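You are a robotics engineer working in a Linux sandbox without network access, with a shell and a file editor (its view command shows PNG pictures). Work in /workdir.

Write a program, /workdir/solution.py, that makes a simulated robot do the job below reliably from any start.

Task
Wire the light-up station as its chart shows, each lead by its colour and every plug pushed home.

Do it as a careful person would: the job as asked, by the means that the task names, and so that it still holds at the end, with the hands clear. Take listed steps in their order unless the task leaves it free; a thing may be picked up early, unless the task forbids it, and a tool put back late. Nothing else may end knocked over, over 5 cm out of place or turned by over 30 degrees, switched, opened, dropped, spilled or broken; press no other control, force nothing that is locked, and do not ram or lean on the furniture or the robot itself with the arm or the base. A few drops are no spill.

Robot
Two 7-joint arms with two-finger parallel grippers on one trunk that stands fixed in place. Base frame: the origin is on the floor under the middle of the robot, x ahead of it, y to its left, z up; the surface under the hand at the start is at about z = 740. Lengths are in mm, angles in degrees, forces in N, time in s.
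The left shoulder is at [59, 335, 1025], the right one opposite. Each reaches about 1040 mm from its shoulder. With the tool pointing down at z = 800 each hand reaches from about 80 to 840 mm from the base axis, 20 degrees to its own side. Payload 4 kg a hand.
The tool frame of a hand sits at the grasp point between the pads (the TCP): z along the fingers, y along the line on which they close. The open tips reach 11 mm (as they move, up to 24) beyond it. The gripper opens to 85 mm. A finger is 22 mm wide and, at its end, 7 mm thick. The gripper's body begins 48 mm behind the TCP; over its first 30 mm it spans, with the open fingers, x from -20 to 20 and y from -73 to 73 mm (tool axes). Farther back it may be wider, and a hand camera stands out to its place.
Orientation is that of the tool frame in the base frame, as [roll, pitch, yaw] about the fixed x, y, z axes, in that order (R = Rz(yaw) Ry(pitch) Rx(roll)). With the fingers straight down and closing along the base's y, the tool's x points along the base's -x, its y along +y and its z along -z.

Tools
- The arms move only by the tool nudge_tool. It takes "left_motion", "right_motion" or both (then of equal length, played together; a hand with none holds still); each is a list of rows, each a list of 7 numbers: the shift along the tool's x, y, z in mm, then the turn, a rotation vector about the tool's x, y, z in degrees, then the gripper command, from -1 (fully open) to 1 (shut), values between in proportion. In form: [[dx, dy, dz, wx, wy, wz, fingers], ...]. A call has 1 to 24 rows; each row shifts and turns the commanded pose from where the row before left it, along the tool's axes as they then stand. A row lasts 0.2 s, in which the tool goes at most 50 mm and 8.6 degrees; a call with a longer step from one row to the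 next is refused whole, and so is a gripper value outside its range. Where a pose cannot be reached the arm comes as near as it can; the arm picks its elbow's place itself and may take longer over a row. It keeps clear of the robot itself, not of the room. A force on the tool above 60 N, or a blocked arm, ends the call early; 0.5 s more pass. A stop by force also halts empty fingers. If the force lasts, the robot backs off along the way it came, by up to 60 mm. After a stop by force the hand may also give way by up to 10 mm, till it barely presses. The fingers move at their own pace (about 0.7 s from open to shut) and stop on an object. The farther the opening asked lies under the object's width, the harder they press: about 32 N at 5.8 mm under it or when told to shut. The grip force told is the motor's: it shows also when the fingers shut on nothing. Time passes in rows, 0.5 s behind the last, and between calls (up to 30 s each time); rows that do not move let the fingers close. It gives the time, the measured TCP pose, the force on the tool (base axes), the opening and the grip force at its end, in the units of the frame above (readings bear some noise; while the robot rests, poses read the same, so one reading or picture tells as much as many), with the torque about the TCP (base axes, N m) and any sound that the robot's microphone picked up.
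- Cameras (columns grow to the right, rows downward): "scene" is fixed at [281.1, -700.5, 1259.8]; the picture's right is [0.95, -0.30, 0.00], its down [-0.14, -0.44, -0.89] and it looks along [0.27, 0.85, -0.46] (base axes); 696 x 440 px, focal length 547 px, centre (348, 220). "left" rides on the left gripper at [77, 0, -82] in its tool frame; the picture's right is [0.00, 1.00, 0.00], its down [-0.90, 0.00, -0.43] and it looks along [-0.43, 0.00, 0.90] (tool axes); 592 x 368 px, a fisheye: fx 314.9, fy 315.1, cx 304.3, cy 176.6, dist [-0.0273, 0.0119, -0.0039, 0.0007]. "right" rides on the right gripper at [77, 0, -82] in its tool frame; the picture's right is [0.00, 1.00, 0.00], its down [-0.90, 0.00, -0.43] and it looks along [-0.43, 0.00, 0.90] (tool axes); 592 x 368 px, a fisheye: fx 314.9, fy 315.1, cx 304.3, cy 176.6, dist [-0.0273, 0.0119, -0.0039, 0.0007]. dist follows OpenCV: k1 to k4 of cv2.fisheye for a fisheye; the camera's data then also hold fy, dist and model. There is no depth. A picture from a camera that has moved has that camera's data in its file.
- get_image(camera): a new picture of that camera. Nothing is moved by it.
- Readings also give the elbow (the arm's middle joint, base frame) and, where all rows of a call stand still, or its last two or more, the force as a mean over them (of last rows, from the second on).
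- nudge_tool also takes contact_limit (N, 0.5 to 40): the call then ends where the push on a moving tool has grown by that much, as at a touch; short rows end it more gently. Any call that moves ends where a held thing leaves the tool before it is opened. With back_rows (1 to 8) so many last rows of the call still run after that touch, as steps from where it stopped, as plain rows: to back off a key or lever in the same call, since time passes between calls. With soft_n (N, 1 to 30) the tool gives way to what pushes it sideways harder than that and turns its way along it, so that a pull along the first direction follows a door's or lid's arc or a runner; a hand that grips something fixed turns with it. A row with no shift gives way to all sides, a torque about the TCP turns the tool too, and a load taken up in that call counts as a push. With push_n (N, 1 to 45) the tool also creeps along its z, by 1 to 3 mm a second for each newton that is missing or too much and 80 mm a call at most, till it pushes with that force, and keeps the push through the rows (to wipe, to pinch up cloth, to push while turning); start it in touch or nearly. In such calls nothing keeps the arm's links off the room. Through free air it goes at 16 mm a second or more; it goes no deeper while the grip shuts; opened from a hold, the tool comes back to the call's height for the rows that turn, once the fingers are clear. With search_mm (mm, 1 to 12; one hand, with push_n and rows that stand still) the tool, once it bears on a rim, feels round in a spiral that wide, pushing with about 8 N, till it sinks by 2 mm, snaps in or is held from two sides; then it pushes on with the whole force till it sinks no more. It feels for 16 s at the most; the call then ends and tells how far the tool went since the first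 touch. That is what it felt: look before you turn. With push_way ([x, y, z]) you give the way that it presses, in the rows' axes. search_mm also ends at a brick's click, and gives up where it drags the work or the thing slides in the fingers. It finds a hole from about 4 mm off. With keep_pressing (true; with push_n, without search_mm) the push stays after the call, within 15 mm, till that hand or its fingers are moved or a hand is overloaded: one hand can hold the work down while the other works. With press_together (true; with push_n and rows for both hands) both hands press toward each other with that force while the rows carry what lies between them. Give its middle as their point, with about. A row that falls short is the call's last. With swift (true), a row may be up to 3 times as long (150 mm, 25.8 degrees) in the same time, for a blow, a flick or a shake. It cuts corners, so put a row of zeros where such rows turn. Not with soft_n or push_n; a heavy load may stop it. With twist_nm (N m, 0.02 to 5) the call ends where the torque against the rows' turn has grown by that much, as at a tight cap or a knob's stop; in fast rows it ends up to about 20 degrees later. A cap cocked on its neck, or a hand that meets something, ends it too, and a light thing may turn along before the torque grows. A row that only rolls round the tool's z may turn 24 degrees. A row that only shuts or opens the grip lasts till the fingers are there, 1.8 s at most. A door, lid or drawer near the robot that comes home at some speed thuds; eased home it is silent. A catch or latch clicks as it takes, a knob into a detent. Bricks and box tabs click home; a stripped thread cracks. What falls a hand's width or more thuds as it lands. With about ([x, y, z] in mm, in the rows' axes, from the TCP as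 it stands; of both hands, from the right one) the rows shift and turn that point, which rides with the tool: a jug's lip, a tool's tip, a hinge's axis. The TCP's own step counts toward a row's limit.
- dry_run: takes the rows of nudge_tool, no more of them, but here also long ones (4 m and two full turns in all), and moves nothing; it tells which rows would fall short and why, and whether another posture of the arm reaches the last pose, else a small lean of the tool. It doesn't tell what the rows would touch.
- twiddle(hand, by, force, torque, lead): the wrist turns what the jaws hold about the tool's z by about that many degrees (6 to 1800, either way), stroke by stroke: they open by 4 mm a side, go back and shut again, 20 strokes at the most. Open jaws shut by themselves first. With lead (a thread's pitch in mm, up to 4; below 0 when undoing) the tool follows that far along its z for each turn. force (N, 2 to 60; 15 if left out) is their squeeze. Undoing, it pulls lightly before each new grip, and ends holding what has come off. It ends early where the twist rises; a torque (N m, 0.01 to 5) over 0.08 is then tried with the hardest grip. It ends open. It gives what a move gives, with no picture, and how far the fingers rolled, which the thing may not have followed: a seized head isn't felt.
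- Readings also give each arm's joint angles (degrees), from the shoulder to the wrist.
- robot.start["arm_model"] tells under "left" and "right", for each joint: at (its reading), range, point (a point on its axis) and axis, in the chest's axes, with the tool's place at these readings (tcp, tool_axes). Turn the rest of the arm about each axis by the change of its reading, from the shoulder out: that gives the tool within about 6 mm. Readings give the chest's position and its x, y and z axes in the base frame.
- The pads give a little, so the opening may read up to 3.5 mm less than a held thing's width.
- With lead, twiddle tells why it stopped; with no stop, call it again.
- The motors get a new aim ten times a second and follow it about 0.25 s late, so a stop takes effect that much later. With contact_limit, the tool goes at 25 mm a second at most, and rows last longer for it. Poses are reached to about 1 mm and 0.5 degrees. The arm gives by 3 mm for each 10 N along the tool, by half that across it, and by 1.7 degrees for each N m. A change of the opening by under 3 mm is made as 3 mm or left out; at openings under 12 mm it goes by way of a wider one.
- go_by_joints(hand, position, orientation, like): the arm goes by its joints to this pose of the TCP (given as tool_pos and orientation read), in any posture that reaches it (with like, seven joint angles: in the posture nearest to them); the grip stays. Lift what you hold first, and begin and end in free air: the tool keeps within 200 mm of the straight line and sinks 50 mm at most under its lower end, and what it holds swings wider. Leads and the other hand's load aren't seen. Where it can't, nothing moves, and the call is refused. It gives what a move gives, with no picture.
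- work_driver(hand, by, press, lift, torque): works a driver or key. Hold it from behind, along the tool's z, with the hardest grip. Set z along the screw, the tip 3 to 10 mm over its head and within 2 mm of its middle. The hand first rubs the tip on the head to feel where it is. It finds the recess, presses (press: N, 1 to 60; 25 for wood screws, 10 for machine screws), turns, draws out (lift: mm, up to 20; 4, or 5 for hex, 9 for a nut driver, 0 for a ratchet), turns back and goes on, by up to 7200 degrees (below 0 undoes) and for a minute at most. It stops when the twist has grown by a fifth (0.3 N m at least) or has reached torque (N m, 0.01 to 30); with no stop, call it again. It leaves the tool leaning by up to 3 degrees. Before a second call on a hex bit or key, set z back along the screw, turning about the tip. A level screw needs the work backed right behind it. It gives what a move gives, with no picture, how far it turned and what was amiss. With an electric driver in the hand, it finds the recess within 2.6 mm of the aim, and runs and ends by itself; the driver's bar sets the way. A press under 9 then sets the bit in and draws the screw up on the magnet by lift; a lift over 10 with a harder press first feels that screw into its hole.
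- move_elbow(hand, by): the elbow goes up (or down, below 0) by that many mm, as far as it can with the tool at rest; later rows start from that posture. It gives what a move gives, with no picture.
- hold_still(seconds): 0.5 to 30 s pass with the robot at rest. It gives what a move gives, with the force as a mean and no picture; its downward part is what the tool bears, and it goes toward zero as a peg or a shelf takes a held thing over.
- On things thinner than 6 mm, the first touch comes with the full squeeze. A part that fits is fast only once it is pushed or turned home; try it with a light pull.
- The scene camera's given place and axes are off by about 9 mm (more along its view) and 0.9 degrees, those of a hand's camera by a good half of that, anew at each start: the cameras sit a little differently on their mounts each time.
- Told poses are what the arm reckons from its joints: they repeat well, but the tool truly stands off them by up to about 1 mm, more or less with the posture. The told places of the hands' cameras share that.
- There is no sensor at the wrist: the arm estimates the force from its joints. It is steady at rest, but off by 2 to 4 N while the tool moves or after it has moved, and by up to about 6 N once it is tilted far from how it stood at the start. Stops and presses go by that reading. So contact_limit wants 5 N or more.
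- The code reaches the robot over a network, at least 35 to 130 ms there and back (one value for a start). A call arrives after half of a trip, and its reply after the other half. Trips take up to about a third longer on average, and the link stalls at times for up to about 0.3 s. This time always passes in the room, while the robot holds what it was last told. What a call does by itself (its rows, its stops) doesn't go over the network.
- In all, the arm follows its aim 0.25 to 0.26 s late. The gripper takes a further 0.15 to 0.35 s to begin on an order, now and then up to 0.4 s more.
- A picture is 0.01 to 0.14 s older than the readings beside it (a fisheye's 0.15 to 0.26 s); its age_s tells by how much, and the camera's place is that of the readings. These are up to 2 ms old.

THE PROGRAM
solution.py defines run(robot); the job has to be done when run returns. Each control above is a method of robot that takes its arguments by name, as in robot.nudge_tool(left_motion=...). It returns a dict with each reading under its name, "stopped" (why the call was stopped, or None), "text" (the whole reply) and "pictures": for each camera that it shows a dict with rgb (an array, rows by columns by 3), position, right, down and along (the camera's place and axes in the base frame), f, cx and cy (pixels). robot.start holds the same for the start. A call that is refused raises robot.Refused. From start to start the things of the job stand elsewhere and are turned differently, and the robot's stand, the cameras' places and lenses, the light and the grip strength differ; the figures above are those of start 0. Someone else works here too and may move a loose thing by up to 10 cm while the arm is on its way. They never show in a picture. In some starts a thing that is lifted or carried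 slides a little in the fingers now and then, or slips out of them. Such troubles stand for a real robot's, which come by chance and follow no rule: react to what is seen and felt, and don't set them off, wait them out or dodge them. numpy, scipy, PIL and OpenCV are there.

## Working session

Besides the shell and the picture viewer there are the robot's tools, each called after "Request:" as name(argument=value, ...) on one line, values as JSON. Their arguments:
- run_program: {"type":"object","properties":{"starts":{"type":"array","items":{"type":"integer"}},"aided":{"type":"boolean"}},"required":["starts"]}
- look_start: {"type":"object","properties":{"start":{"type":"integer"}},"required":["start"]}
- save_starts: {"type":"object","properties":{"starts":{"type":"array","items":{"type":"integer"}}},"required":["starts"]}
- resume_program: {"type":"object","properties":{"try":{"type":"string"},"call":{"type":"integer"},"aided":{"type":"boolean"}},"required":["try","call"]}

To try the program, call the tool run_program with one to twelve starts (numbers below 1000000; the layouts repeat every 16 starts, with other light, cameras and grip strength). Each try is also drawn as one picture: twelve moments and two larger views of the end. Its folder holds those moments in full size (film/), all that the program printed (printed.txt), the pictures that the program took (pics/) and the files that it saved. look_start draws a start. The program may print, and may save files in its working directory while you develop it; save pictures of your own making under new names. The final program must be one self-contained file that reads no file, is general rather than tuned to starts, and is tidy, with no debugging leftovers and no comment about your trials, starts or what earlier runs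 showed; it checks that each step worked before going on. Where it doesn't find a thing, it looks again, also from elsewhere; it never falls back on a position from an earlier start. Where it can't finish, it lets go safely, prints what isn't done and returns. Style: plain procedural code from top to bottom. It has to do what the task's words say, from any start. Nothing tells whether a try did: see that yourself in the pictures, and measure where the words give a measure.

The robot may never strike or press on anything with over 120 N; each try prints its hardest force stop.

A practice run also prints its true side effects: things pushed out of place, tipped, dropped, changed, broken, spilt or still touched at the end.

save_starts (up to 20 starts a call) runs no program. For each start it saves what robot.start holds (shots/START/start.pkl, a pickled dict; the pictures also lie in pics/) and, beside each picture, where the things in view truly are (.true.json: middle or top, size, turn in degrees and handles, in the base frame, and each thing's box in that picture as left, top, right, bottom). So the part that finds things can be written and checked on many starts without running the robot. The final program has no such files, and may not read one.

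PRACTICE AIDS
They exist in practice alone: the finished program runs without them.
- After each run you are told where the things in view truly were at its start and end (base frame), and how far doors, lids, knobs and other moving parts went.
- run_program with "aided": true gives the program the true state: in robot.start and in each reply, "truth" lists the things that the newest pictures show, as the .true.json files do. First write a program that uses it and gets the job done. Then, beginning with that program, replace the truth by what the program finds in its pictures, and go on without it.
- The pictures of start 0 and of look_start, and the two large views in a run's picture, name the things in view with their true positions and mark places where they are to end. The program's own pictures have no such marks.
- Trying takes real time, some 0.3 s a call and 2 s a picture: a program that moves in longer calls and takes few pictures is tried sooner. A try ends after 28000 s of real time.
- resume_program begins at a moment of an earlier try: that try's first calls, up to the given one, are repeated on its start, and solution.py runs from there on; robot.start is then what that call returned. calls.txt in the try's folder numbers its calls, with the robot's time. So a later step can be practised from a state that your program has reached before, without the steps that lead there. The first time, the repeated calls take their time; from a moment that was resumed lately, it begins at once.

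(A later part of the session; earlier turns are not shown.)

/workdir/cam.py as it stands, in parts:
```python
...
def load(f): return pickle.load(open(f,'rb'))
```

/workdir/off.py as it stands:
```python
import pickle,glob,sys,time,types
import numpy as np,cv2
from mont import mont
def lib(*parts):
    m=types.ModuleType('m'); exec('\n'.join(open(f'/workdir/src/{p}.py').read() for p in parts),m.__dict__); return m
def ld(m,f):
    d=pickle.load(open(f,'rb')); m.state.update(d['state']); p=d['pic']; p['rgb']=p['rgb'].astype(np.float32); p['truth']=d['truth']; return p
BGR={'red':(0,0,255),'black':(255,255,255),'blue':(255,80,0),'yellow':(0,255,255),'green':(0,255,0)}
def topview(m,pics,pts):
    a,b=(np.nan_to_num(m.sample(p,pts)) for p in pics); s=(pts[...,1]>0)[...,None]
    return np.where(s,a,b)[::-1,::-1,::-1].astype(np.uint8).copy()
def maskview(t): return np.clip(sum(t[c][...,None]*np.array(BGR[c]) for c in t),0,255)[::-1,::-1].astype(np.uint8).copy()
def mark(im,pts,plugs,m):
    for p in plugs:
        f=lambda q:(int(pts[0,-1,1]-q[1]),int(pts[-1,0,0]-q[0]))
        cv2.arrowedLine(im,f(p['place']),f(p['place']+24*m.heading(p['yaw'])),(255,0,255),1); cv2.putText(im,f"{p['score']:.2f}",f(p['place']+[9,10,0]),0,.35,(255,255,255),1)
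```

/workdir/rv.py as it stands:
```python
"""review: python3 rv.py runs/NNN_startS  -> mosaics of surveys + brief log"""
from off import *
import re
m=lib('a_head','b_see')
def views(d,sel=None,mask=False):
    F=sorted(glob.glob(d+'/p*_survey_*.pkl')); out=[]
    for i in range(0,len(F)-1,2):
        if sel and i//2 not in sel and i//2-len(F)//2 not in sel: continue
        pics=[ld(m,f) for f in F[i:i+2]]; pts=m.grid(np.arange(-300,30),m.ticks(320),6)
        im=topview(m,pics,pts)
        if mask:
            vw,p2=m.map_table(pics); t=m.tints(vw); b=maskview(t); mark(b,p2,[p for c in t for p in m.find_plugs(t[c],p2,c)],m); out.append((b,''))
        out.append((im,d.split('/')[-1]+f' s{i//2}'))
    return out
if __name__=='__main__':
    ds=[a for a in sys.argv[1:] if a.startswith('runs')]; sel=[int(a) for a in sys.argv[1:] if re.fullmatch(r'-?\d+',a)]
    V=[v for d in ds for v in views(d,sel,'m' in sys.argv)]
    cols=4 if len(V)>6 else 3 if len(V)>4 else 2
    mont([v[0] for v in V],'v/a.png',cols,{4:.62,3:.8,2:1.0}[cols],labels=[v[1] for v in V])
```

```bash
cd /workdir && python3 -c "
import pickle,numpy as np,cv2
ims=[]
for s in range(16):
    st=pickle.load(open(f'shots/{s}/start.pkl','rb'))
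    im=np.array(st['pictures']['scene']['rgb'])[30:290,400:696]
    im=cv2.resize(im,None,fx=1.25,fy=1.25,interpolation=cv2.INTER_CUBIC)
    cv2.putText(im,str(s),(5,20),0,0.7,(255,0,0),2)
    ims.append(im)
M=np.vstack([np.hstack(ims[i*4:i*4+4]) for i in range(4)])
cv2.imwrite('v/a.png',M[...,::-1]); print(M.shape)
"
```

```text
(1300, 1480, 3)
```

View /workdir/v/a.png

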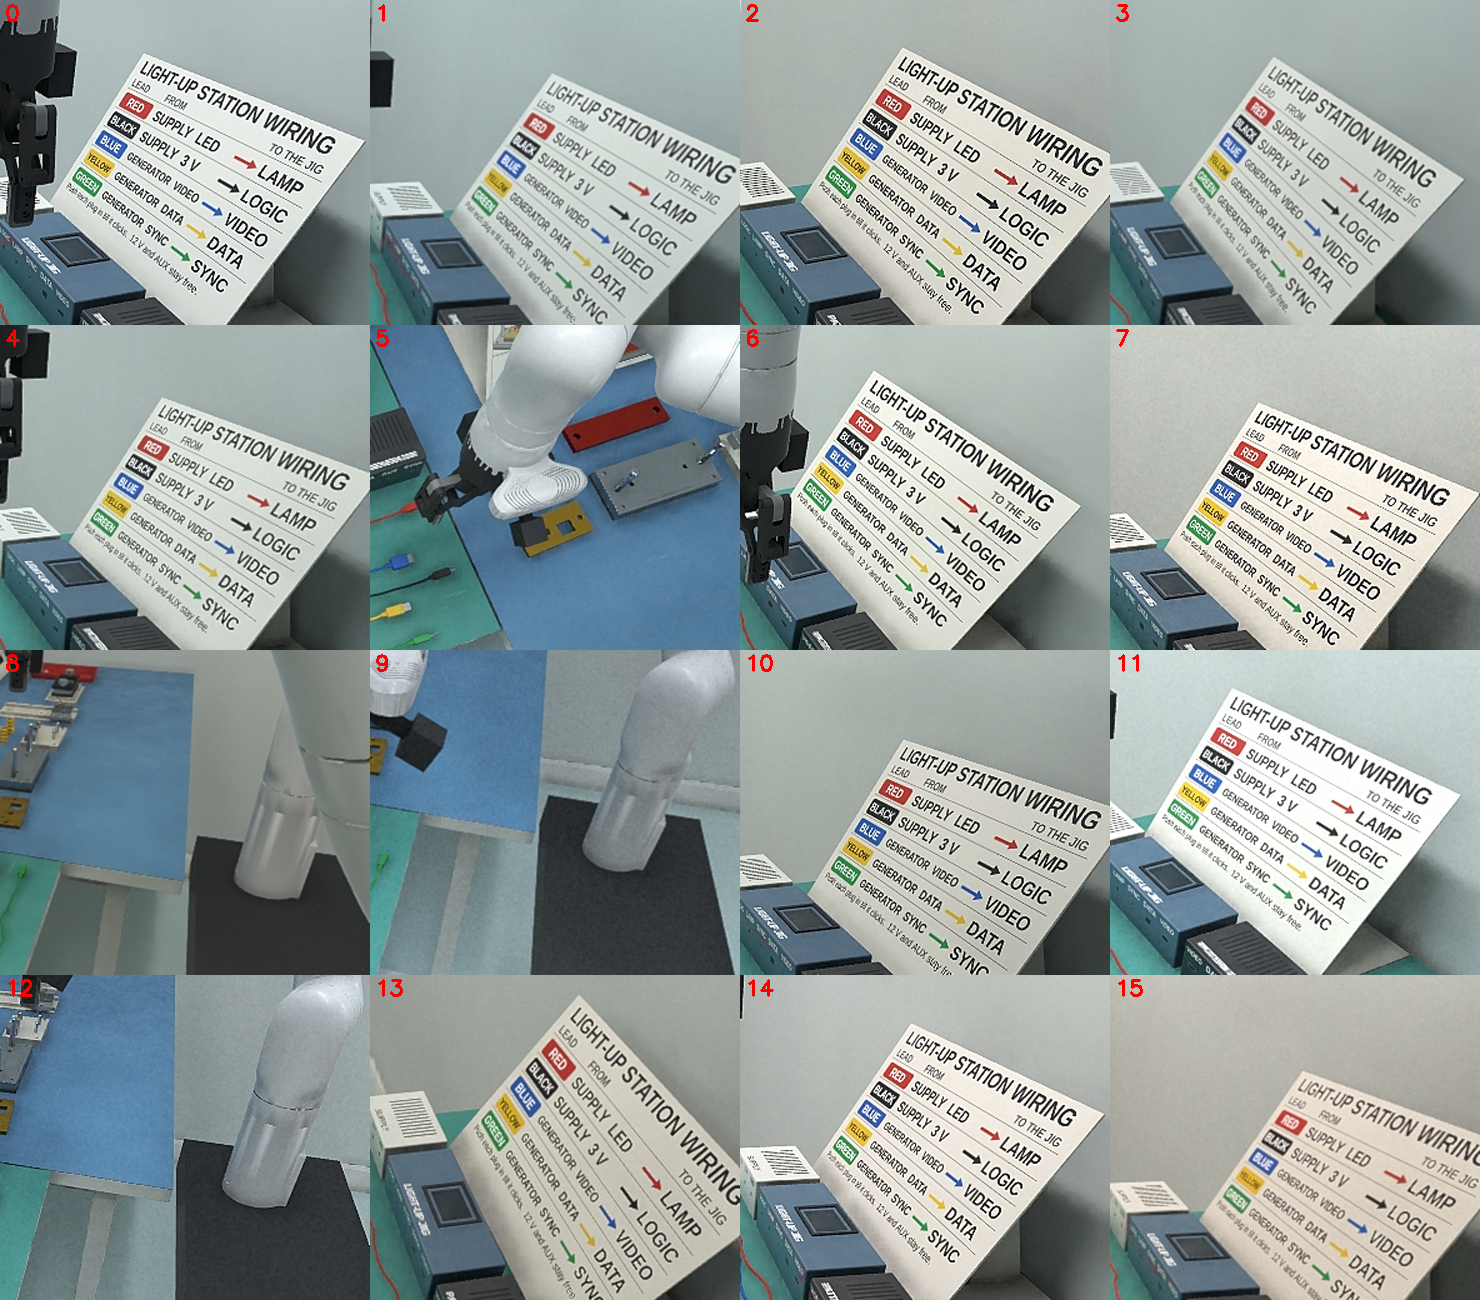

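Request:
run_program(starts=[64,65,66,68,72,74,76,78])

```text
start 64: the program ran to its end; ended at 407 s after 265 calls; force stops 0; side effects: none; picture: runs/017_start64/film.png
truly, at the start (base frame, mm): red lead middle [613.0, -25.0, 742.0]; red plug middle [619.0, 176.0, 746.0], turned -2.0 degrees; red plug middle [607.0, -227.0, 746.0], turned 178.0 degrees; blue lead middle [532.0, -34.0, 744.0]; blue plug middle [537.0, 166.0, 746.0], turned -4.0 degrees; blue plug middle [527.0, -234.0, 745.0], turned 176.0 degrees; black lead middle [541.0, 62.0, 742.0]; black plug middle [598.0, 253.0, 746.0], turned -13.0 degrees; black plug middle [505.0, -134.0, 746.0], turned 179.0 degrees; yellow lead middle [466.0, 35.0, 742.0]; yellow plug middle [462.0, 238.0, 746.0], turned 1.0 degrees; yellow plug middle [469.0, -168.0, 746.0], turned -179.0 degrees; green lead middle [419.0, 46.0, 742.0]; green plug middle [401.0, 249.0, 745.0], turned 5.0 degrees; green plug middle [435.0, -157.0, 745.0], turned -175.0 degrees; brass guide plate middle [500.0, -445.0, 744.0], turned -86.0 degrees
truly, at the end (base frame, mm): red lead middle [541.0, 120.0, 757.0]; red plug middle [646.0, 175.0, 776.0], turned -90.0 degrees; red plug middle [646.0, 66.0, 776.0], turned -90.0 degrees; blue lead middle [540.0, -96.0, 757.0]; blue plug middle [646.0, -66.0, 775.0], turned -91.0 degrees; blue plug middle [646.0, -130.0, 776.0], turned -89.0 degrees; black lead middle [540.0, 163.0, 759.0]; black plug middle [646.0, 217.0, 776.0], turned -90.0 degrees; black plug middle [646.0, 110.0, 775.0], turned -90.0 degrees; yellow lead middle [542.0, -98.0, 759.0]; yellow plug middle [648.0, -22.0, 776.0], turned -90.0 degrees; yellow plug middle [647.0, -172.0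, 776.0], turned -90.0 degrees; green lead middle [567.0, -117.0, 767.0]; green plug middle [648.0, 22.0, 776.0], turned -90.0 degrees; green plug middle [649.0, -256.0, 776.0], turned -90.0 degrees; brass guide plate middle [500.0, -445.0, 744.0], turned -86.0 degrees
All five leads are plugged in.

start 65: the program ran to its end; ended at 383 s after 261 calls; force stops 0; side effects: none; picture: runs/017_start65/film.png
truly, at the start (base frame, mm): red lead middle [630.0, -17.0, 742.0]; red plug middle [637.0, 185.0, 746.0], turned -2.0 degrees; red plug middle [621.0, -218.0, 746.0], turned 178.0 degrees; blue lead middle [548.0, 16.0, 742.0]; blue plug middle [547.0, 217.0, 745.0], turned 0.0 degrees; blue plug middle [547.0, -185.0, 745.0], turned -180.0 degrees; black lead middle [515.0, -3.0, 742.0]; black plug middle [515.0, 199.0, 746.0], turned 0.0 degrees; black plug middle [514.0, -204.0, 746.0], turned 180.0 degrees; yellow lead middle [473.0, 48.0, 742.0]; yellow plug middle [475.0, 251.0, 746.0], turned -1.0 degrees; yellow plug middle [469.0, -155.0, 746.0], turned 179.0 degrees; green lead middle [412.0, -38.0, 742.0]; green plug middle [422.0, 165.0, 745.0], turned -3.0 degrees; green plug middle [400.0, -241.0, 745.0], turned 177.0 degrees; brass guide plate middle [500.0, -445.0, 744.0], turned -86.0 degrees
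truly, at the end (base frame, mm): red lead middle [541.0, 120.0, 757.0]; red plug middle [646.0, 175.0, 776.0], turned -90.0 degrees; red plug middle [646.0, 66.0, 776.0], turned -90.0 degrees; blue lead middle [540.0, -96.0, 758.0]; blue plug middle [646.0, -66.0, 776.0], turned -90.0 degrees; blue plug middle [646.0, -130.0, 776.0], turned -90.0 degrees; black lead middle [540.0, 163.0, 759.0]; black plug middle [646.0, 217.0, 776.0], turned -90.0 degrees; black plug middle [646.0, 110.0, 776.0], turned -90.0 degrees; yellow lead middle [543.0, -98.0, 760.0]; yellow plug middle [648.0, -22.0, 776.0], turned -90.0 degrees; yellow plug middle [648.0, -172.0, 776.0], turned -90.0 degrees; green lead middle [567.0, -117.0, 767.0]; green plug middle [648.0, 22.0, 776.0], turned -90.0 degrees; green plug middle [648.0, -256.0, 776.0], turned -90.0 degrees; brass guide plate middle [500.0, -445.0, 744.0], turned -86.0 degrees
All five leads are plugged in.

start 66: the program ran to its end; ended at 380 s after 263 calls; force stops 0; side effects: none; picture: runs/017_start66/film.png
truly, at the start (base frame, mm): red lead middle [619.0, 96.0, 742.0]; red plug middle [606.0, 297.0, 746.0], turned 3.0 degrees; red plug middle [630.0, -105.0, 746.0], turned -177.0 degrees; blue lead middle [562.0, 81.0, 742.0]; blue plug middle [566.0, 282.0, 745.0], turned -1.0 degrees; blue plug middle [557.0, -120.0, 745.0], turned 179.0 degrees; black lead middle [505.0, 134.0, 742.0]; black plug middle [499.0, 335.0, 746.0], turned 2.0 degrees; black plug middle [510.0, -67.0, 746.0], turned -178.0 degrees; yellow lead middle [459.0, 105.0, 742.0]; yellow plug middle [458.0, 308.0, 746.0], turned 0.0 degrees; yellow plug middle [459.0, -98.0, 746.0], turned -180.0 degrees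; green lead middle [415.0, 125.0, 742.0]; green plug middle [417.0, 328.0, 745.0], turned -1.0 degrees; green plug middle [411.0, -79.0, 745.0], turned 179.0 degrees; brass guide plate middle [500.0, -345.0, 744.0], turned -86.0 degrees
truly, at the end (base frame, mm): red lead middle [540.0, 220.0, 757.0]; red plug middle [646.0, 275.0, 775.0], turned -90.0 degrees; red plug middle [646.0, 166.0, 776.0], turned -90.0 degrees; blue lead middle [540.0, 3.0, 758.0]; blue plug middle [646.0, 34.0, 776.0], turned -90.0 degrees; blue plug middle [646.0, -30.0, 776.0], turned -89.0 degrees; black lead middle [540.0, 263.0, 758.0]; black plug middle [646.0, 317.0, 776.0], turned -90.0 degrees; black plug middle [646.0, 210.0, 775.0], turned -90.0 degrees; yellow lead middle [543.0, 1.0, 760.0]; yellow plug middle [648.0, 78.0, 776.0], turned -90.0 degrees; yellow plug middle [648.0, -72.0, 776.0], turned -90.0 degrees; green lead middle [567.0, -18.0, 767.0]; green plug middle [648.0, 122.0, 775.0], turned -90.0 degrees; green plug middle [648.0, -156.0, 776.0], turned -90.0 degrees; brass guide plate middle [500.0, -345.0, 744.0], turned -86.0 degrees
All five leads are plugged in.

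start 68: the program ran to its end; ended at 418 s after 285 calls; force stops 0; side effects: none; picture: runs/017_start68/film.png
truly, at the start (base frame, mm): red lead middle [580.0, 60.0, 742.0]; red plug middle [551.0, 258.0, 746.0], turned 8.0 degrees; red plug middle [605.0, -140.0, 746.0], turned -174.0 degrees; blue lead middle [566.0, -8.0, 743.0]; blue plug middle [580.0, 191.0, 746.0], turned -12.0 degrees; blue plug middle [575.0, -208.0, 745.0], turned -179.0 degrees; black lead middle [498.0, -55.0, 742.0]; black plug middle [487.0, 146.0, 746.0], turned 3.0 degrees; black plug middle [508.0, -256.0, 746.0], turned -177.0 degrees; yellow lead middle [464.0, 53.0, 742.0]; yellow plug middle [460.0, 256.0, 746.0], turned 1.0 degrees; yellow plug middle [467.0, -150.0, 746.0], turned -179.0 degrees; green lead middle [405.0, 27.0, 742.0]; green plug middle [401.0, 231.0, 745.0], turned 1.0 degrees; green plug middle [408.0, -176.0, 745.0], turned -179.0 degrees
truly, at the end (base frame, mm): red lead middle [540.0, 120.0, 758.0]; red plug middle [646.0, 175.0, 775.0], turned -90.0 degrees; red plug middle [646.0, 66.0, 776.0], turned -90.0 degrees; blue lead middle [540.0, -95.0, 758.0]; blue plug middle [645.0, -65.0, 776.0], turned -93.0 degrees; blue plug middle [646.0, -130.0, 776.0], turned -89.0 degrees; black lead middle [540.0, 164.0, 759.0]; black plug middle [646.0, 217.0, 776.0], turned -90.0 degrees; black plug middle [646.0, 110.0, 776.0], turned -90.0 degrees; yellow lead middle [543.0, -98.0, 760.0]; yellow plug middle [648.0, -22.0, 776.0], turned -90.0 degrees; yellow plug middle [648.0, -172.0, 776.0], turned -90.0 degrees; green lead middle [567.0, -117.0, 767.0]; green plug middle [648.0, 22.0, 775.0], turned -90.0 degrees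; green plug middle [648.0, -256.0, 776.0], turned -90.0 degrees; brass guide plate middle [500.0, -445.0, 744.0], turned -86.0 degrees
All five leads are plugged in.

start 72: the program ran to its end; ended at 432 s after 296 calls; force stops 0; side effects: none; picture: runs/017_start72/film.png
truly, at the start (base frame, mm): red lead middle [607.0, 56.0, 743.0]; red plug middle [636.0, 256.0, 746.0], turned -8.0 degrees; red plug middle [570.0, -142.0, 748.0], turned 169.0 degrees; blue lead middle [576.0, -39.0, 742.0]; blue plug middle [567.0, 161.0, 745.0], turned 2.0 degrees; blue plug middle [584.0, -240.0, 745.0], turned -178.0 degrees; black lead middle [491.0, 41.0, 742.0]; black plug middle [475.0, 242.0, 746.0], turned 4.0 degrees; black plug middle [504.0, -160.0, 746.0], turned -176.0 degrees; yellow lead middle [470.0, -28.0, 742.0]; yellow plug middle [461.0, 175.0, 746.0], turned 2.0 degrees; yellow plug middle [476.0, -231.0, 746.0], turned -178.0 degrees; green lead middle [423.0, -36.0, 742.0]; green plug middle [413.0, 167.0, 745.0], turned 2.0 degrees; green plug middle [431.0, -239.0, 745.0], turned -178.0 degrees; brass guide plate middle [500.0, -445.0, 744.0], turned -86.0 degrees
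truly, at the end (base frame, mm): red lead middle [540.0, 119.0, 757.0]; red plug middle [646.0, 175.0, 775.0], turned -90.0 degrees; red plug middle [646.0, 66.0, 776.0], turned -90.0 degrees; blue lead middle [540.0, -95.0, 758.0]; blue plug middle [646.0, -66.0, 776.0], turned -91.0 degrees; blue plug middle [646.0, -130.0, 776.0], turned -90.0 degrees; black lead middle [540.0, 164.0, 758.0]; black plug middle [646.0, 217.0, 776.0], turned -90.0 degrees; black plug middle [646.0, 110.0, 776.0], turned -90.0 degrees; yellow lead middle [543.0, -98.0, 760.0]; yellow plug middle [648.0, -22.0, 776.0], turned -90.0 degrees; yellow plug middle [648.0, -172.0, 776.0], turned -90.0 degrees; green lead middle [567.0, -118.0, 767.0]; green plug middle [648.0, 22.0, 776.0], turned -89.0 degrees; green plug middle [648.0, -256.0, 776.0], turned -90.0 degrees; brass guide plate middle [500.0, -445.0, 744.0], turned -86.0 degrees
All five leads are plugged in.

start 74: the program ran to its end; ended at 399 s after 258 calls; force stops 0; side effects: none; picture: runs/017_start74/film.png
truly, at the start (base frame, mm): red lead middle [669.0, -22.0, 742.0]; red plug middle [681.0, 179.0, 746.0], turned -4.0 degrees; red plug middle [655.0, -223.0, 746.0], turned 176.0 degrees; blue lead middle [599.0, -95.0, 742.0]; blue plug middle [607.0, 106.0, 745.0], turned -2.0 degrees; blue plug middle [590.0, -295.0, 745.0], turned 178.0 degrees; black lead middle [563.0, -31.0, 742.0]; black plug middle [561.0, 170.0, 746.0], turned 0.0 degrees; black plug middle [562.0, -233.0, 746.0], turned -180.0 degrees; yellow lead middle [518.0, -62.0, 742.0]; yellow plug middle [517.0, 141.0, 746.0], turned 0.0 degrees; yellow plug middle [517.0, -265.0, 746.0], turned -180.0 degrees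; green lead middle [478.0, -10.0, 742.0]; green plug middle [484.0, 193.0, 745.0], turned -2.0 degrees; green plug middle [470.0, -214.0, 745.0], turned 178.0 degrees
truly, at the end (base frame, mm): red lead middle [591.0, 70.0, 758.0]; red plug middle [696.0, 125.0, 776.0], turned -90.0 degrees; red plug middle [696.0, 16.0, 776.0], turned -90.0 degrees; blue lead middle [589.0, -147.0, 759.0]; blue plug middle [696.0, -116.0, 776.0], turned -90.0 degrees; blue plug middle [696.0, -180.0, 776.0], turned -89.0 degrees; black lead middle [590.0, 114.0, 759.0]; black plug middle [696.0, 167.0, 776.0], turned -90.0 degrees; black plug middle [696.0, 60.0, 776.0], turned -90.0 degrees; yellow lead middle [593.0, -147.0, 760.0]; yellow plug middle [698.0, -72.0, 776.0], turned -90.0 degrees; yellow plug middle [698.0, -222.0, 776.0], turned -90.0 degrees; green lead middle [617.0, -167.0, 768.0]; green plug middle [698.0, -28.0, 776.0], turned -90.0 degrees; green plug middle [699.0, -306.0, 776.0], turned -90.0 degrees; brass guide plate middle [550.0, -495.0, 744.0], turned -86.0 degrees
All five leads are plugged in.

start 76: the program ran to its end; ended at 448 s after 291 calls; force stops 0; side effects: none; picture: runs/017_start76/film.png
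truly, at the start (base frame, mm): red lead middle [635.0, -16.0, 742.0]; red plug middle [637.0, 185.0, 746.0], turned -1.0 degrees; red plug middle [632.0, -217.0, 746.0], turned 179.0 degrees; blue lead middle [537.0, 44.0, 742.0]; blue plug middle [525.0, 245.0, 745.0], turned 3.0 degrees; blue plug middle [547.0, -157.0, 745.0], turned -177.0 degrees; black lead middle [620.0, 52.0, 742.0]; black plug middle [628.0, 253.0, 746.0], turned -3.0 degrees; black plug middle [610.0, -149.0, 746.0], turned 178.0 degrees; yellow lead middle [456.0, 23.0, 742.0]; yellow plug middle [454.0, 226.0, 746.0], turned 0.0 degrees; yellow plug middle [456.0, -180.0, 746.0], turned -180.0 degrees; green lead middle [489.0, -46.0, 742.0]; green plug middle [486.0, 158.0, 745.0], turned 1.0 degrees; green plug middle [491.0, -249.0, 745.0], turned -179.0 degrees; brass guide plate middle [500.0, -445.0, 744.0], turned -86.0 degrees
truly, at the end (base frame, mm): red lead middle [541.0, 120.0, 758.0]; red plug middle [646.0, 175.0, 776.0], turned -90.0 degrees; red plug middle [646.0, 66.0, 776.0], turned -90.0 degrees; blue lead middle [540.0, -98.0, 758.0]; blue plug middle [646.0, -66.0, 776.0], turned -90.0 degrees; blue plug middle [646.0, -130.0, 776.0], turned -89.0 degrees; black lead middle [540.0, 162.0, 759.0]; black plug middle [646.0, 217.0, 776.0], turned -90.0 degrees; black plug middle [646.0, 110.0, 776.0], turned -90.0 degrees; yellow lead middle [543.0, -97.0, 760.0]; yellow plug middle [648.0, -22.0, 776.0], turned -90.0 degrees; yellow plug middle [647.0, -172.0, 776.0], turned -90.0 degrees; green lead middle [567.0, -117.0, 767.0]; green plug middle [648.0, 22.0, 776.0], turned -90.0 degrees; green plug middle [648.0, -256.0, 776.0], turned -90.0 degrees;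 brass guide plate middle [500.0, -445.0, 744.0], turned -86.0 degrees
All five leads are plugged in.

start 78: the program ran to its end; ended at 498 s after 330 calls; force stops 0; side effects: none; picture: runs/017_start78/film.png
truly, at the start (base frame, mm): red lead middle [626.0, 6.0, 742.0]; red plug middle [612.0, 206.0, 746.0], turned 6.0 degrees; red plug middle [636.0, -195.0, 746.0], turned -177.0 degrees; blue lead middle [604.0, -92.0, 742.0]; blue plug middle [609.0, 109.0, 745.0], turned -2.0 degrees; blue plug middle [596.0, -293.0, 745.0], turned 178.0 degrees; black lead middle [556.0, 9.0, 742.0]; black plug middle [545.0, 210.0, 746.0], turned 3.0 degrees; black plug middle [564.0, -192.0, 746.0], turned -177.0 degrees; yellow lead middle [473.0, -33.0, 742.0]; yellow plug middle [478.0, 170.0, 746.0], turned -2.0 degrees; yellow plug middle [466.0, -236.0, 746.0], turned 178.0 degrees; green lead middle [428.0, -1.0, 742.0]; green plug middle [446.0, 202.0, 745.0], turned -5.0 degrees; green plug middle [408.0, -203.0, 745.0], turned 175.0 degrees; brass guide plate middle [500.0, -495.0, 744.0], turned -86.0 degrees
truly, at the end (base frame, mm): red lead middle [541.0, 70.0, 757.0]; red plug middle [646.0, 125.0, 776.0], turned -90.0 degrees; red plug middle [646.0, 16.0, 776.0], turned -90.0 degrees; blue lead middle [540.0, -148.0, 759.0]; blue plug middle [646.0, -116.0, 776.0], turned -90.0 degrees; blue plug middle [646.0, -180.0, 776.0], turned -89.0 degrees; black lead middle [540.0, 112.0, 759.0]; black plug middle [646.0, 167.0, 776.0], turned -90.0 degrees; black plug middle [646.0, 60.0, 776.0], turned -90.0 degrees; yellow lead middle [543.0, -149.0, 760.0]; yellow plug middle [648.0, -72.0, 776.0], turned -90.0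 degrees; yellow plug middle [648.0, -222.0, 776.0], turned -90.0 degrees; green lead middle [567.0, -167.0, 768.0]; green plug middle [648.0, -28.0, 776.0], turned -90.0 degrees; green plug middle [649.0, -306.0, 776.0], turned -90.0 degrees; brass guide plate middle [500.0, -495.0, 744.0], turned -86.0 degrees
All five leads are plugged in.
```

```bash
cd /workdir && python3 br.py 'runs/017*' && python3 -c "
import pickle,numpy as np,cv2,glob
ims=[]
for d in ['016_start53','017_start72','016_start57','017_start76']:
    im=pickle.load(open(glob.glob(f'runs/{d}/p001*')[0],'rb'))['pic']['rgb']
    im=np.ascontiguousarray(im); cv2.putText(im,d,(5,20),0,0.7,(255,0,0),2); ims.append(im)
M=np.vstack([np.hstack(ims[i*2:i*2+2]) for i in range(2)])
cv2.imwrite('v/a.png',M[...,::-1]); print(M.shape)
"
```

```text
017_start64 [659.5 -0.5 740.1 -0.] [659.4 -0.2 740. 0.] s0:10 blue>black shift(black [-154 -133] -92 0) [-155 -160 6] s1:10 blue>black BLUE + + s2:8 RED + + s3:6 BLACK + + s4:4 YELLOW + + s5:2 GREEN + + s6:0
017_start65 [659.8 0.6 739.9 0.1] [659.4 0.5 740. 0.1] s0:10 rake(red [-21 184] 84 0) s1:10 RED + + s2:8 BLUE + + s3:6 BLACK + + s4:4 YELLOW + + s5:2 GREEN + + s6:0
017_start66 [659.3 99.8 739.6 -0.1] [658.6 100.8 740.1 0.1] s0:10 rake(red [ -29 -205] -84 0) s1:10 BLUE + + s2:8 RED + + s3:6 BLACK + + s4:4 YELLOW + + s5:2 GREEN + + s6:0
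017_start68 [659.4 1.3 740. 0.1] [658.9 0.5 739.7 0.1] s0:10 blue>red shift(black [-173 145] 92 0) [-180 180 6] s1:10 blue>red shift(red [ -54 -140] -80 0) [ -55 -170 6] s2:10 blue>red BLUE + + s3:8 RED + + s4:6 BLACK + + s5:4 YELLOW + + s6:2 GREEN + + s7:0
017_start72 [660.2 0.4 740.2 0.2] [659.3 0.6 739.9 -0.] s0:10 red>blue rake(red [-23 256] 80 0) s1:10 red>blue shift(blue [-93 161] 92 0) [-105 210 5] s2:10 red>blue RED + + s3:8 BLUE + + s4:6 BLACK + + s5:4 shift(yellow [-196 172] 88 0) [-205 165 6] s6:4 YELLOW + + s7:2 GREEN + + s8:0
017_start74 [710.4 -49.3 739.7 0.] [709.6 -49.9 739.9 0.1] s0:10 rake(red [-27 228] 84 0) s1:10 BLUE + + s2:8 RED + + s3:6 YELLOW + + s4:4 BLACK + + s5:2 GREEN + + s6:0
017_start76 [659.4 0.7 740. 0.] [659.8 -0. 739.9 0.1] s0:10 rake(red [ -27 -218] -88 0) s1:10 rake(red [-23 184] 88 0) s2:10 shift(green [-173 155] 88 0) [-170 235 5] s3:10 RED + + s4:8 BLACK + + s5:6 BLUE + + s6:4 YELLOW + + s7:2 GREEN + + s8:0
017_start78 [659.4 -50.2 739.9 0.] [659.4 -50.1 739.9 -0.] s0:10 rake(red [ -23 -145] -84 0) s1:10 shift(black [ -95 -142] -84 0) [-105 -165 6] s2:10 shift(red [ -51 -146] -88 0) [ -45 -175 6] s3:10 BLUE + x x x x x x x + s4:8 RED + + s5:6 BLACK + + s6:4 YELLOW + + s7:2 GREEN + + s8:0
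(736, 1184, 3)
```

View /workdir/v/a.png

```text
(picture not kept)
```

```bash
cd /workdir && awk '/> wire blue/,/< wire/' runs/017_start78/log.txt | cut -c1-220
```

```text
> wire blue
> take (blue [-50. 158.] 84.0 0.87)
  146 take l [-58.7 132.8 139.5] [84.1 10.  -3. ] F[-1.5 -0.6 -1.6] o50.3 
  pic 27 take left
  148 take l [-51.  152.   79.8] [88.2 10.  -2.7] F[ 0.6 -2.1 -0.3] o28.4 
  152 take l [-51.9 152.   28.6] [88.1 10.1 -2.8] F[ 0.4 -1.9  0.6] o28.4 
  154 take l [-52.  152.   28.8] [88.1 10.  -3.2] F[ 0.  -1.4  0.1] o20.4 
< take <l blue jig VIDEO [88.  10.  -2.8]>
> take (blue [ -63. -244.] -84.0 0.91)
  156 take r [ -63.2 -241.3  138.9] [-83.9   0.1   0.1] F[-0.5  0.8  0.3] o50.0 
  pic 28 take right
  160 take r [ -64.  -240.4   79.3] [-88.    0.1  -0.3] F[-0.9  0.9 -0.8] o28.1 
  163 take r [ -63.9 -240.3   28.3] [-88.    0.2   0.1] F[-0.5 -0.4  1.8] o28.1 
  164 take r [ -64.1 -240.3   28.1] [-88.    0.1   0.1] F[-1.   0.7  1.8] o20.1 
< take <r blue generator VIDEO [-88.   0.   0.]>
  165 carry l [-56.8 151.6  73.6] [88.1  9.9 -3. ] F[-0.3 -2.  -1.6] o20.1 r [ -69.  -241.    72.7] [-88.1   0.1   0.1] F[ 0.1 -0.2 -1.1] o20.1 
  168 carry l [-190.7  140.3  118.9] [60.1 10.3 -0. ] F[ 1.7 -0.3 -0.4] o20.1 r [-129.8 -129.8  120.3] [-20.3   0.   -0.1] F[-0.6 -0.3  0. ] o20.1 
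> plug_in <r blue generator VIDEO [-88.   0.   0.]>
  169 carry r [ -91.6 -129.4   94.1] [0.2 0.3 0. ] F[ 1.1 -0.2  0.1] o20.1 
  170 carry r [ -40.5 -130.    59.2] [ 0.1 -0.1  0.1] F[ 0.4 -0.6  0. ] o20.1 
  171 plug_in r [ -32.4 -129.2   58.2] [ 0.2 -0.1  0.1] F[-1.5 -0.1 -1.2] o20.1 
> push_home
  174 push_home r [ -17.5 -129.6   58.7] [ 0.1 -0.3  0. ] F[ 3.   1.5 -0.9] o20.1 stopped in row 11 (right hand): the force on the tool changed by as mu
  176 push_home r [ -15.2 -129.4   58.9] [ 0.2 -1.3 -0.1] F[-29.7  -2.6   7.3] o20.1  heard: snap
  177 push_home r [ -16.1 -129.6   58.6] [-0.1  0.6  0.2] F[ 4.1  0.8 -3.1] o20.1 
< push_home True
< plug_in True
  179 let_go r [ -16.  -129.5   58.6] [-0.2  0.5  0.2] F[0.  0.4 0.2] o28.7 
  180 rise r [ -17.7 -129.3  131.2] [-0.2  0.5  0.2] F[-0.9 -0.4  0.9] o28.7 
  182 park r [-241.6 -330.   239.7] [-45.1   0.    0. ] F[0.6 0.3 0. ] o28.7 
> plug_in <l blue jig VIDEO [88.  10.  -2.8]>
  185 carry l [-96.3 -66.2  94.7] [-0.1 10.1  0.1] F[ 0.9 -1.4 -0.3] o20.4 
  186 carry l [-45.  -66.2  61. ] [ 0.1 10.1  0. ] F[-1.2 -1.9 -0.7] o20.4 
  187 plug_in l [-36.4 -65.   60. ] [0.1 9.6 0. ] F[-0.6 -1.8 -1. ] o20.4 
> push_home
  189 push_home l [-26.9 -66.5  59.6] [-0.2  9.5  0.3] F[-2.8 -2.9  0.4] o20.4 stopped in row 10 (left hand): the force on the tool changed by as muc
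  190 push_home l [-27.3 -65.7  59.3] [-0.1 10.1 -0.3] F[-1.9 -4.3 -1.6] o20.4 
< push_home False
  191 plug_in l [-34.7 -64.4  61.5] [ 0.2 10.3 -0.2] F[ 0.2 -1.8  0.7] o20.4 
  192 plug_in l [-34.5 -64.8  63.6] [ 0.2 10.2 -0.2] F[-0.2 -2.2  0. ] o20.4 
> push_home
  194 push_home l [-29.  -67.3  62.7] [ 0.1  9.8 -0.1] F[-3.1 -3.9 -0.4] o20.4 stopped in row 9 (left hand): the force on the tool changed by as much
  195 push_home l [-29.3 -64.5  63. ] [-0.  10.5 -0.1] F[-2.2 -4.4 -2. ] o20.4 
< push_home False
  196 plug_in l [-35.1 -63.5  63.5] [-0.  10.5 -0.2] F[ 0.3 -1.4 -2.2] o20.1 
  197 plug_in l [-35.5 -63.5  59. ] [-0.  10.5 -0.1] F[ 0.5 -2.6 -1.1] o20.1 
> push_home
  199 push_home l [-27.2 -66.1  59.3] [-0.1  9.9  0. ] F[-0.7 -2.  -1.3] o20.1 stopped in row 9 (left hand): the force on the tool changed by as much
  200 push_home l [-27.8 -65.7  59. ] [ 0.  10.7 -0.4] F[ 1.  -3.7 -1.4] o20.1 
< push_home False
  201 plug_in l [-34.7 -62.8  58.6] [ 0.4 10.7 -0.2] F[ 1.9 -1.3 -0.5] o20.1 
  202 plug_in l [-35.  -61.8  60.8] [ 0.3 10.7 -0.2] F[ 1.1 -2.1 -1.8] o20.1 
> push_home
  204 push_home l [-28.8 -62.8  59.8] [ 0.1 10.2  0. ] F[-0.3 -2.7  0.1] o20.1 stopped in row 7 (left hand): the force on the tool changed by as much
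  205 push_home l [-29.5 -61.5  60.9] [ 0.1 10.3  0. ] F[ 1.1 -3.  -0.3] o20.1 
< push_home False
  206 plug_in l [-36.  -63.6  61.9] [ 0.1 10.3  0. ] F[ 1.4 -3.4 -0.4] o20.1 
  206 plug_in l [-36.5 -67.7  60.8] [ 0.1 10.3  0.1] F[ 0.1 -1.7 -0.1] o20.1 
> push_home
  209 push_home l [-26.2 -66.5  60.3] [0.  9.5 0.3] F[-0.2 -0.6 -0.3] o20.1 stopped in row 10 (left hand): the force on the tool changed by as muc
  212 push_home l [-25.7 -67.   60.7] [0.  8.2 0.9] F[-29.    9.6   7.5] o20.4 
  213 push_home l [-25.2 -67.1  60.9] [-0.1  7.2  1.5] F[-33.7   5.9   7.1] o20.4 
  214 push_home l [-25.9 -66.4  59.2] [ 0.1 10.7 -0.4] F[ 0.5 -0.6 -4. ] o20.1 
< push_home False
  215 plug_in l [-35.9 -69.   61.1] [-0.  11.  -0.5] F[ 0.1 -1.4  0.2] o20.1 
  217 plug_in l [-35.8 -66.4  65.9] [ 0.  10.5 -0.4] F[ 0.5 -1.9 -1.7] o20.1 
> push_home
  219 push_home l [-28.6 -67.5  65.2] [ 0.1 10.  -0.1] F[-1.4 -2.4 -0.6] o20.1 stopped in row 8 (left hand): the force on the tool changed by as much
  220 push_home l [-28.7 -66.9  65.9] [ 0.1 10.5 -0.2] F[-0.5 -2.5 -0.2] o20.1 
< push_home False
  222 plug_in l [-35.7 -66.1  65.5] [ 0.2 10.5 -0.2] F[ 1.2 -2.8  0.6] o20.1 
  223 plug_in l [-35.5 -66.4  57.7] [ 0.1 10.5 -0.2] F[ 0.2 -1.8  0.3] o20.1 
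> push_home
  225 push_home l [-28.2 -67.1  59. ] [-0.1 10.   0.2] F[-1.9 -0.4  1.7] o20.1 stopped in row 8 (left hand): the force on the tool changed by as much
  226 push_home l [-28.5 -66.7  58.7] [-0.1 10.6 -0.5] F[-0.5 -1.9  3.2] o20.1 
< push_home False
  227 plug_in l [-35.6 -64.6  54.3] [-0.1 10.4 -0.4] F[ 0.6 -2.5 -0.2] o20.1 
  227 plug_in l [-35.4 -62.9  60.3] [-0.1 10.4 -0.4] F[-0.3 -3.4  0.1] o20.1 
> push_home
  230 push_home l [-23.7 -65.9  60.1] [-0.4  9.2 -0.2] F[-1.7 -2.7  0.4] o20.1 stopped in row 10 (left hand): the force on the tool changed by as muc
  232 push_home l [-23.  -66.3  60.7] [-0.3  7.5  0.5] F[-32.7   7.8   7.8] o20.1 
  234 push_home l [-22.2 -66.5  60.9] [-0.5  6.6  1.1] F[-36.9   4.2   8.3] o20.1 
  234 push_home l [-18.9 -66.   58.7] [ 0.1 10.3 -0.1] F[ 7.6 -5.1 -4.7] o20.1  heard: snap
< push_home True
< plug_in True
  236 let_go l [-18.9 -66.   58.8] [ 0.1 10.3 -0.1] F[-0.5 -1.6  0.3] o28.7 
  238 rise l [-23.1 -65.6 129.7] [ 0.1  9.9 -0.2] F[ 1.7 -3.3  0.4] o28.7 
  241 park l [-239.7  330.9  240.5] [44.8  0.3  0. ] F[ 0.2 -2.9 -0.2] o28.7 
< wire None
```

```bash
cd /workdir && awk '/> wire blue/,/< wire/' runs/017_start68/log.txt | tail -22 | cut -c1-220; python3 rv.py runs/017_start78 2 3 4 && cp v/a.png v/b.png && python3 rv.py runs/017_start68 3 4 5 6 7
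```

```text
> push_home
  148 push_home r [ -20.2 -129.5   59.1] [ 0.5 -0.4  0.1] F[-0.2  1.8 -0.4] o20.2 stopped in row 11 (right hand): the force on the tool changed by as mu
  150 push_home r [ -15.3 -129.1   59.4] [ 0.1 -1.7 -0.5] F[-30.1  -1.9   8.6] o20.2  heard: snap
  151 push_home r [ -15.9 -129.4   58.6] [-0.1  0.2  0. ] F[ 1.3  4.1 -3.6] o20.2 
< push_home True
< plug_in True
  152 let_go r [ -16.2 -130.1   59.7] [-0.1  0.2  0. ] F[ 0.2  1.7 -0.7] o28.8 
  154 rise r [ -17.2 -130.6  129.6] [-0.1  0.2  0. ] F[-0.2  2.7 -1.4] o28.8 
  157 park r [-241.4 -329.6  240.3] [-45.3   0.1   0.2] F[ 0.7  0.8 -0.8] o28.8 
> plug_in <l blue jig VIDEO [76. 10. -0.]>
  160 carry l [-96.3 -66.1  95.3] [ 0.2 10.4  0. ] F[ 0.8  0.9 -1.8] o20.2 
  161 carry l [-44.5 -66.2  60.2] [0.2 9.9 0.2] F[ 0.1  2.5 -1. ] o20.2 
  162 plug_in l [-36.4 -65.6  60.1] [-0.2  9.6 -0.2] F[ 0.5  2.4 -2.3] o20.2 
> push_home
  165 push_home l [-20.2 -66.2  61.1] [-0.3  9.4 -0.2] F[ 1.7  1.2 -0.5] o20.2 stopped in row 11 (left hand): the force on the tool changed by as muc heard: snap
  166 push_home l [-21.  -66.6  60.6] [ 0.1 10.5 -0.1] F[ 4.1 -0.7  1.1] o20.2 
< push_home True
< plug_in True
  167 let_go l [-22.2 -66.1  60.3] [ 0.1 10.5 -0.1] F[0.9 2.1 0.4] o28.8 
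  168 rise l [-22.5 -65.9 130.1] [-0.  10.5 -0.1] F[ 1.5  1.9 -2. ] o28.8 
  171 park l [-241.6  328.2  240. ] [45.1  0.5 -0.1] F[1.1 2.6 0.3] o28.8 
< wire None
```

View /workdir/v/a.png

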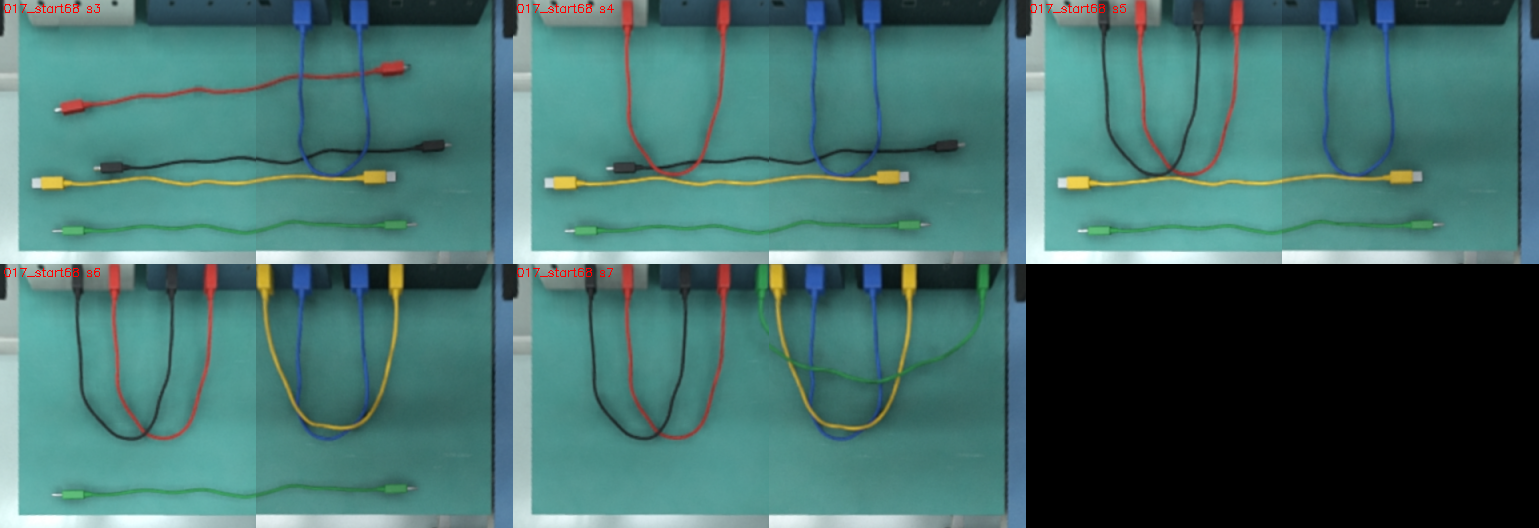

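```bash
cd /workdir && python3 -c "
import pickle,numpy as np,cv2,glob
a=pickle.load(open(glob.glob('runs/017_start78/p027*')[0],'rb'))['pic']['rgb']
a=cv2.resize(a[60:330,130:480],None,fx=2,fy=2,interpolation=cv2.INTER_CUBIC)
b=cv2.imread('v/b.png')[...,::-1]
print(a.shape,b.shape)
b=cv2.resize(b,None,fx=540/b.shape[0],fy=540/b.shape[0])
cv2.imwrite('v/a.png',np.hstack([a,b[:540]])[...,::-1])
"; grep -h '^< take <' runs/01[567]*/log.txt | awk '{print $4,$3}' | sort | uniq -c; echo; python3 - <<'E'
import glob,re
# per plug_in: colour, attitude, number of push_home calls and max force
rows=[]
for f in sorted(glob.glob('/workdir/runs/01[567]*/log.txt')):
    cur=None
    for l in open(f):
        if l.startswith('> plug_in'): cur=[f.split('/')[-2],l.strip()[10:],0,0]
        elif cur and l.startswith('> push_home'): cur[2]+=1
        elif cur and ' push_home ' in l and 'F[' in l: cur[3]+=1
        elif cur and l.startswith('< plug_in'): rows.append(cur); cur=None
print(len(rows))
for r in rows:
    att=[float(x) for x in re.search(r'\[(.*)\]',r[1]).group(1).split()]
    if r[2]>1 or r[3]>3 or (abs(att[2])>1 and r[1].split()[1] in('blue','yellow')): print(r)
import collections
print(collections.Counter((r[1].split()[1],r[3]) for r in rows if r[2]==1))
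E
```

```text
(540, 700, 3) (660, 1282, 3)
     27 black <l
     28 black <r
     24 blue <l
     22 blue <r
     24 green <l
     22 green <r
     22 red <l
     29 red <r
     25 yellow <l
     22 yellow <r

220
['015_start12', '<l red supply LED [100.    0.   -1.5]>', 7, 14]
['015_start14', '<l blue jig VIDEO [88.  10.  -2.8]>', 1, 4]
['016_start57', '<l blue jig VIDEO [88. 10. -0.]>', 2, 5]
['017_start66', '<r black jig LOGIC [-268.  -30.   -0.]>', 1, 4]
['017_start78', '<l blue jig VIDEO [88.  10.  -2.8]>', 8, 20]
Counter({('green', 2): 28, ('red', 2): 27, ('blue', 3): 26, ('yellow', 3): 25, ('black', 2): 25, ('yellow', 2): 19, ('black', 3): 18, ('red', 3): 16, ('green', 3): 16, ('blue', 2): 15, ('blue', 4): 1, ('black', 4): 1})
```

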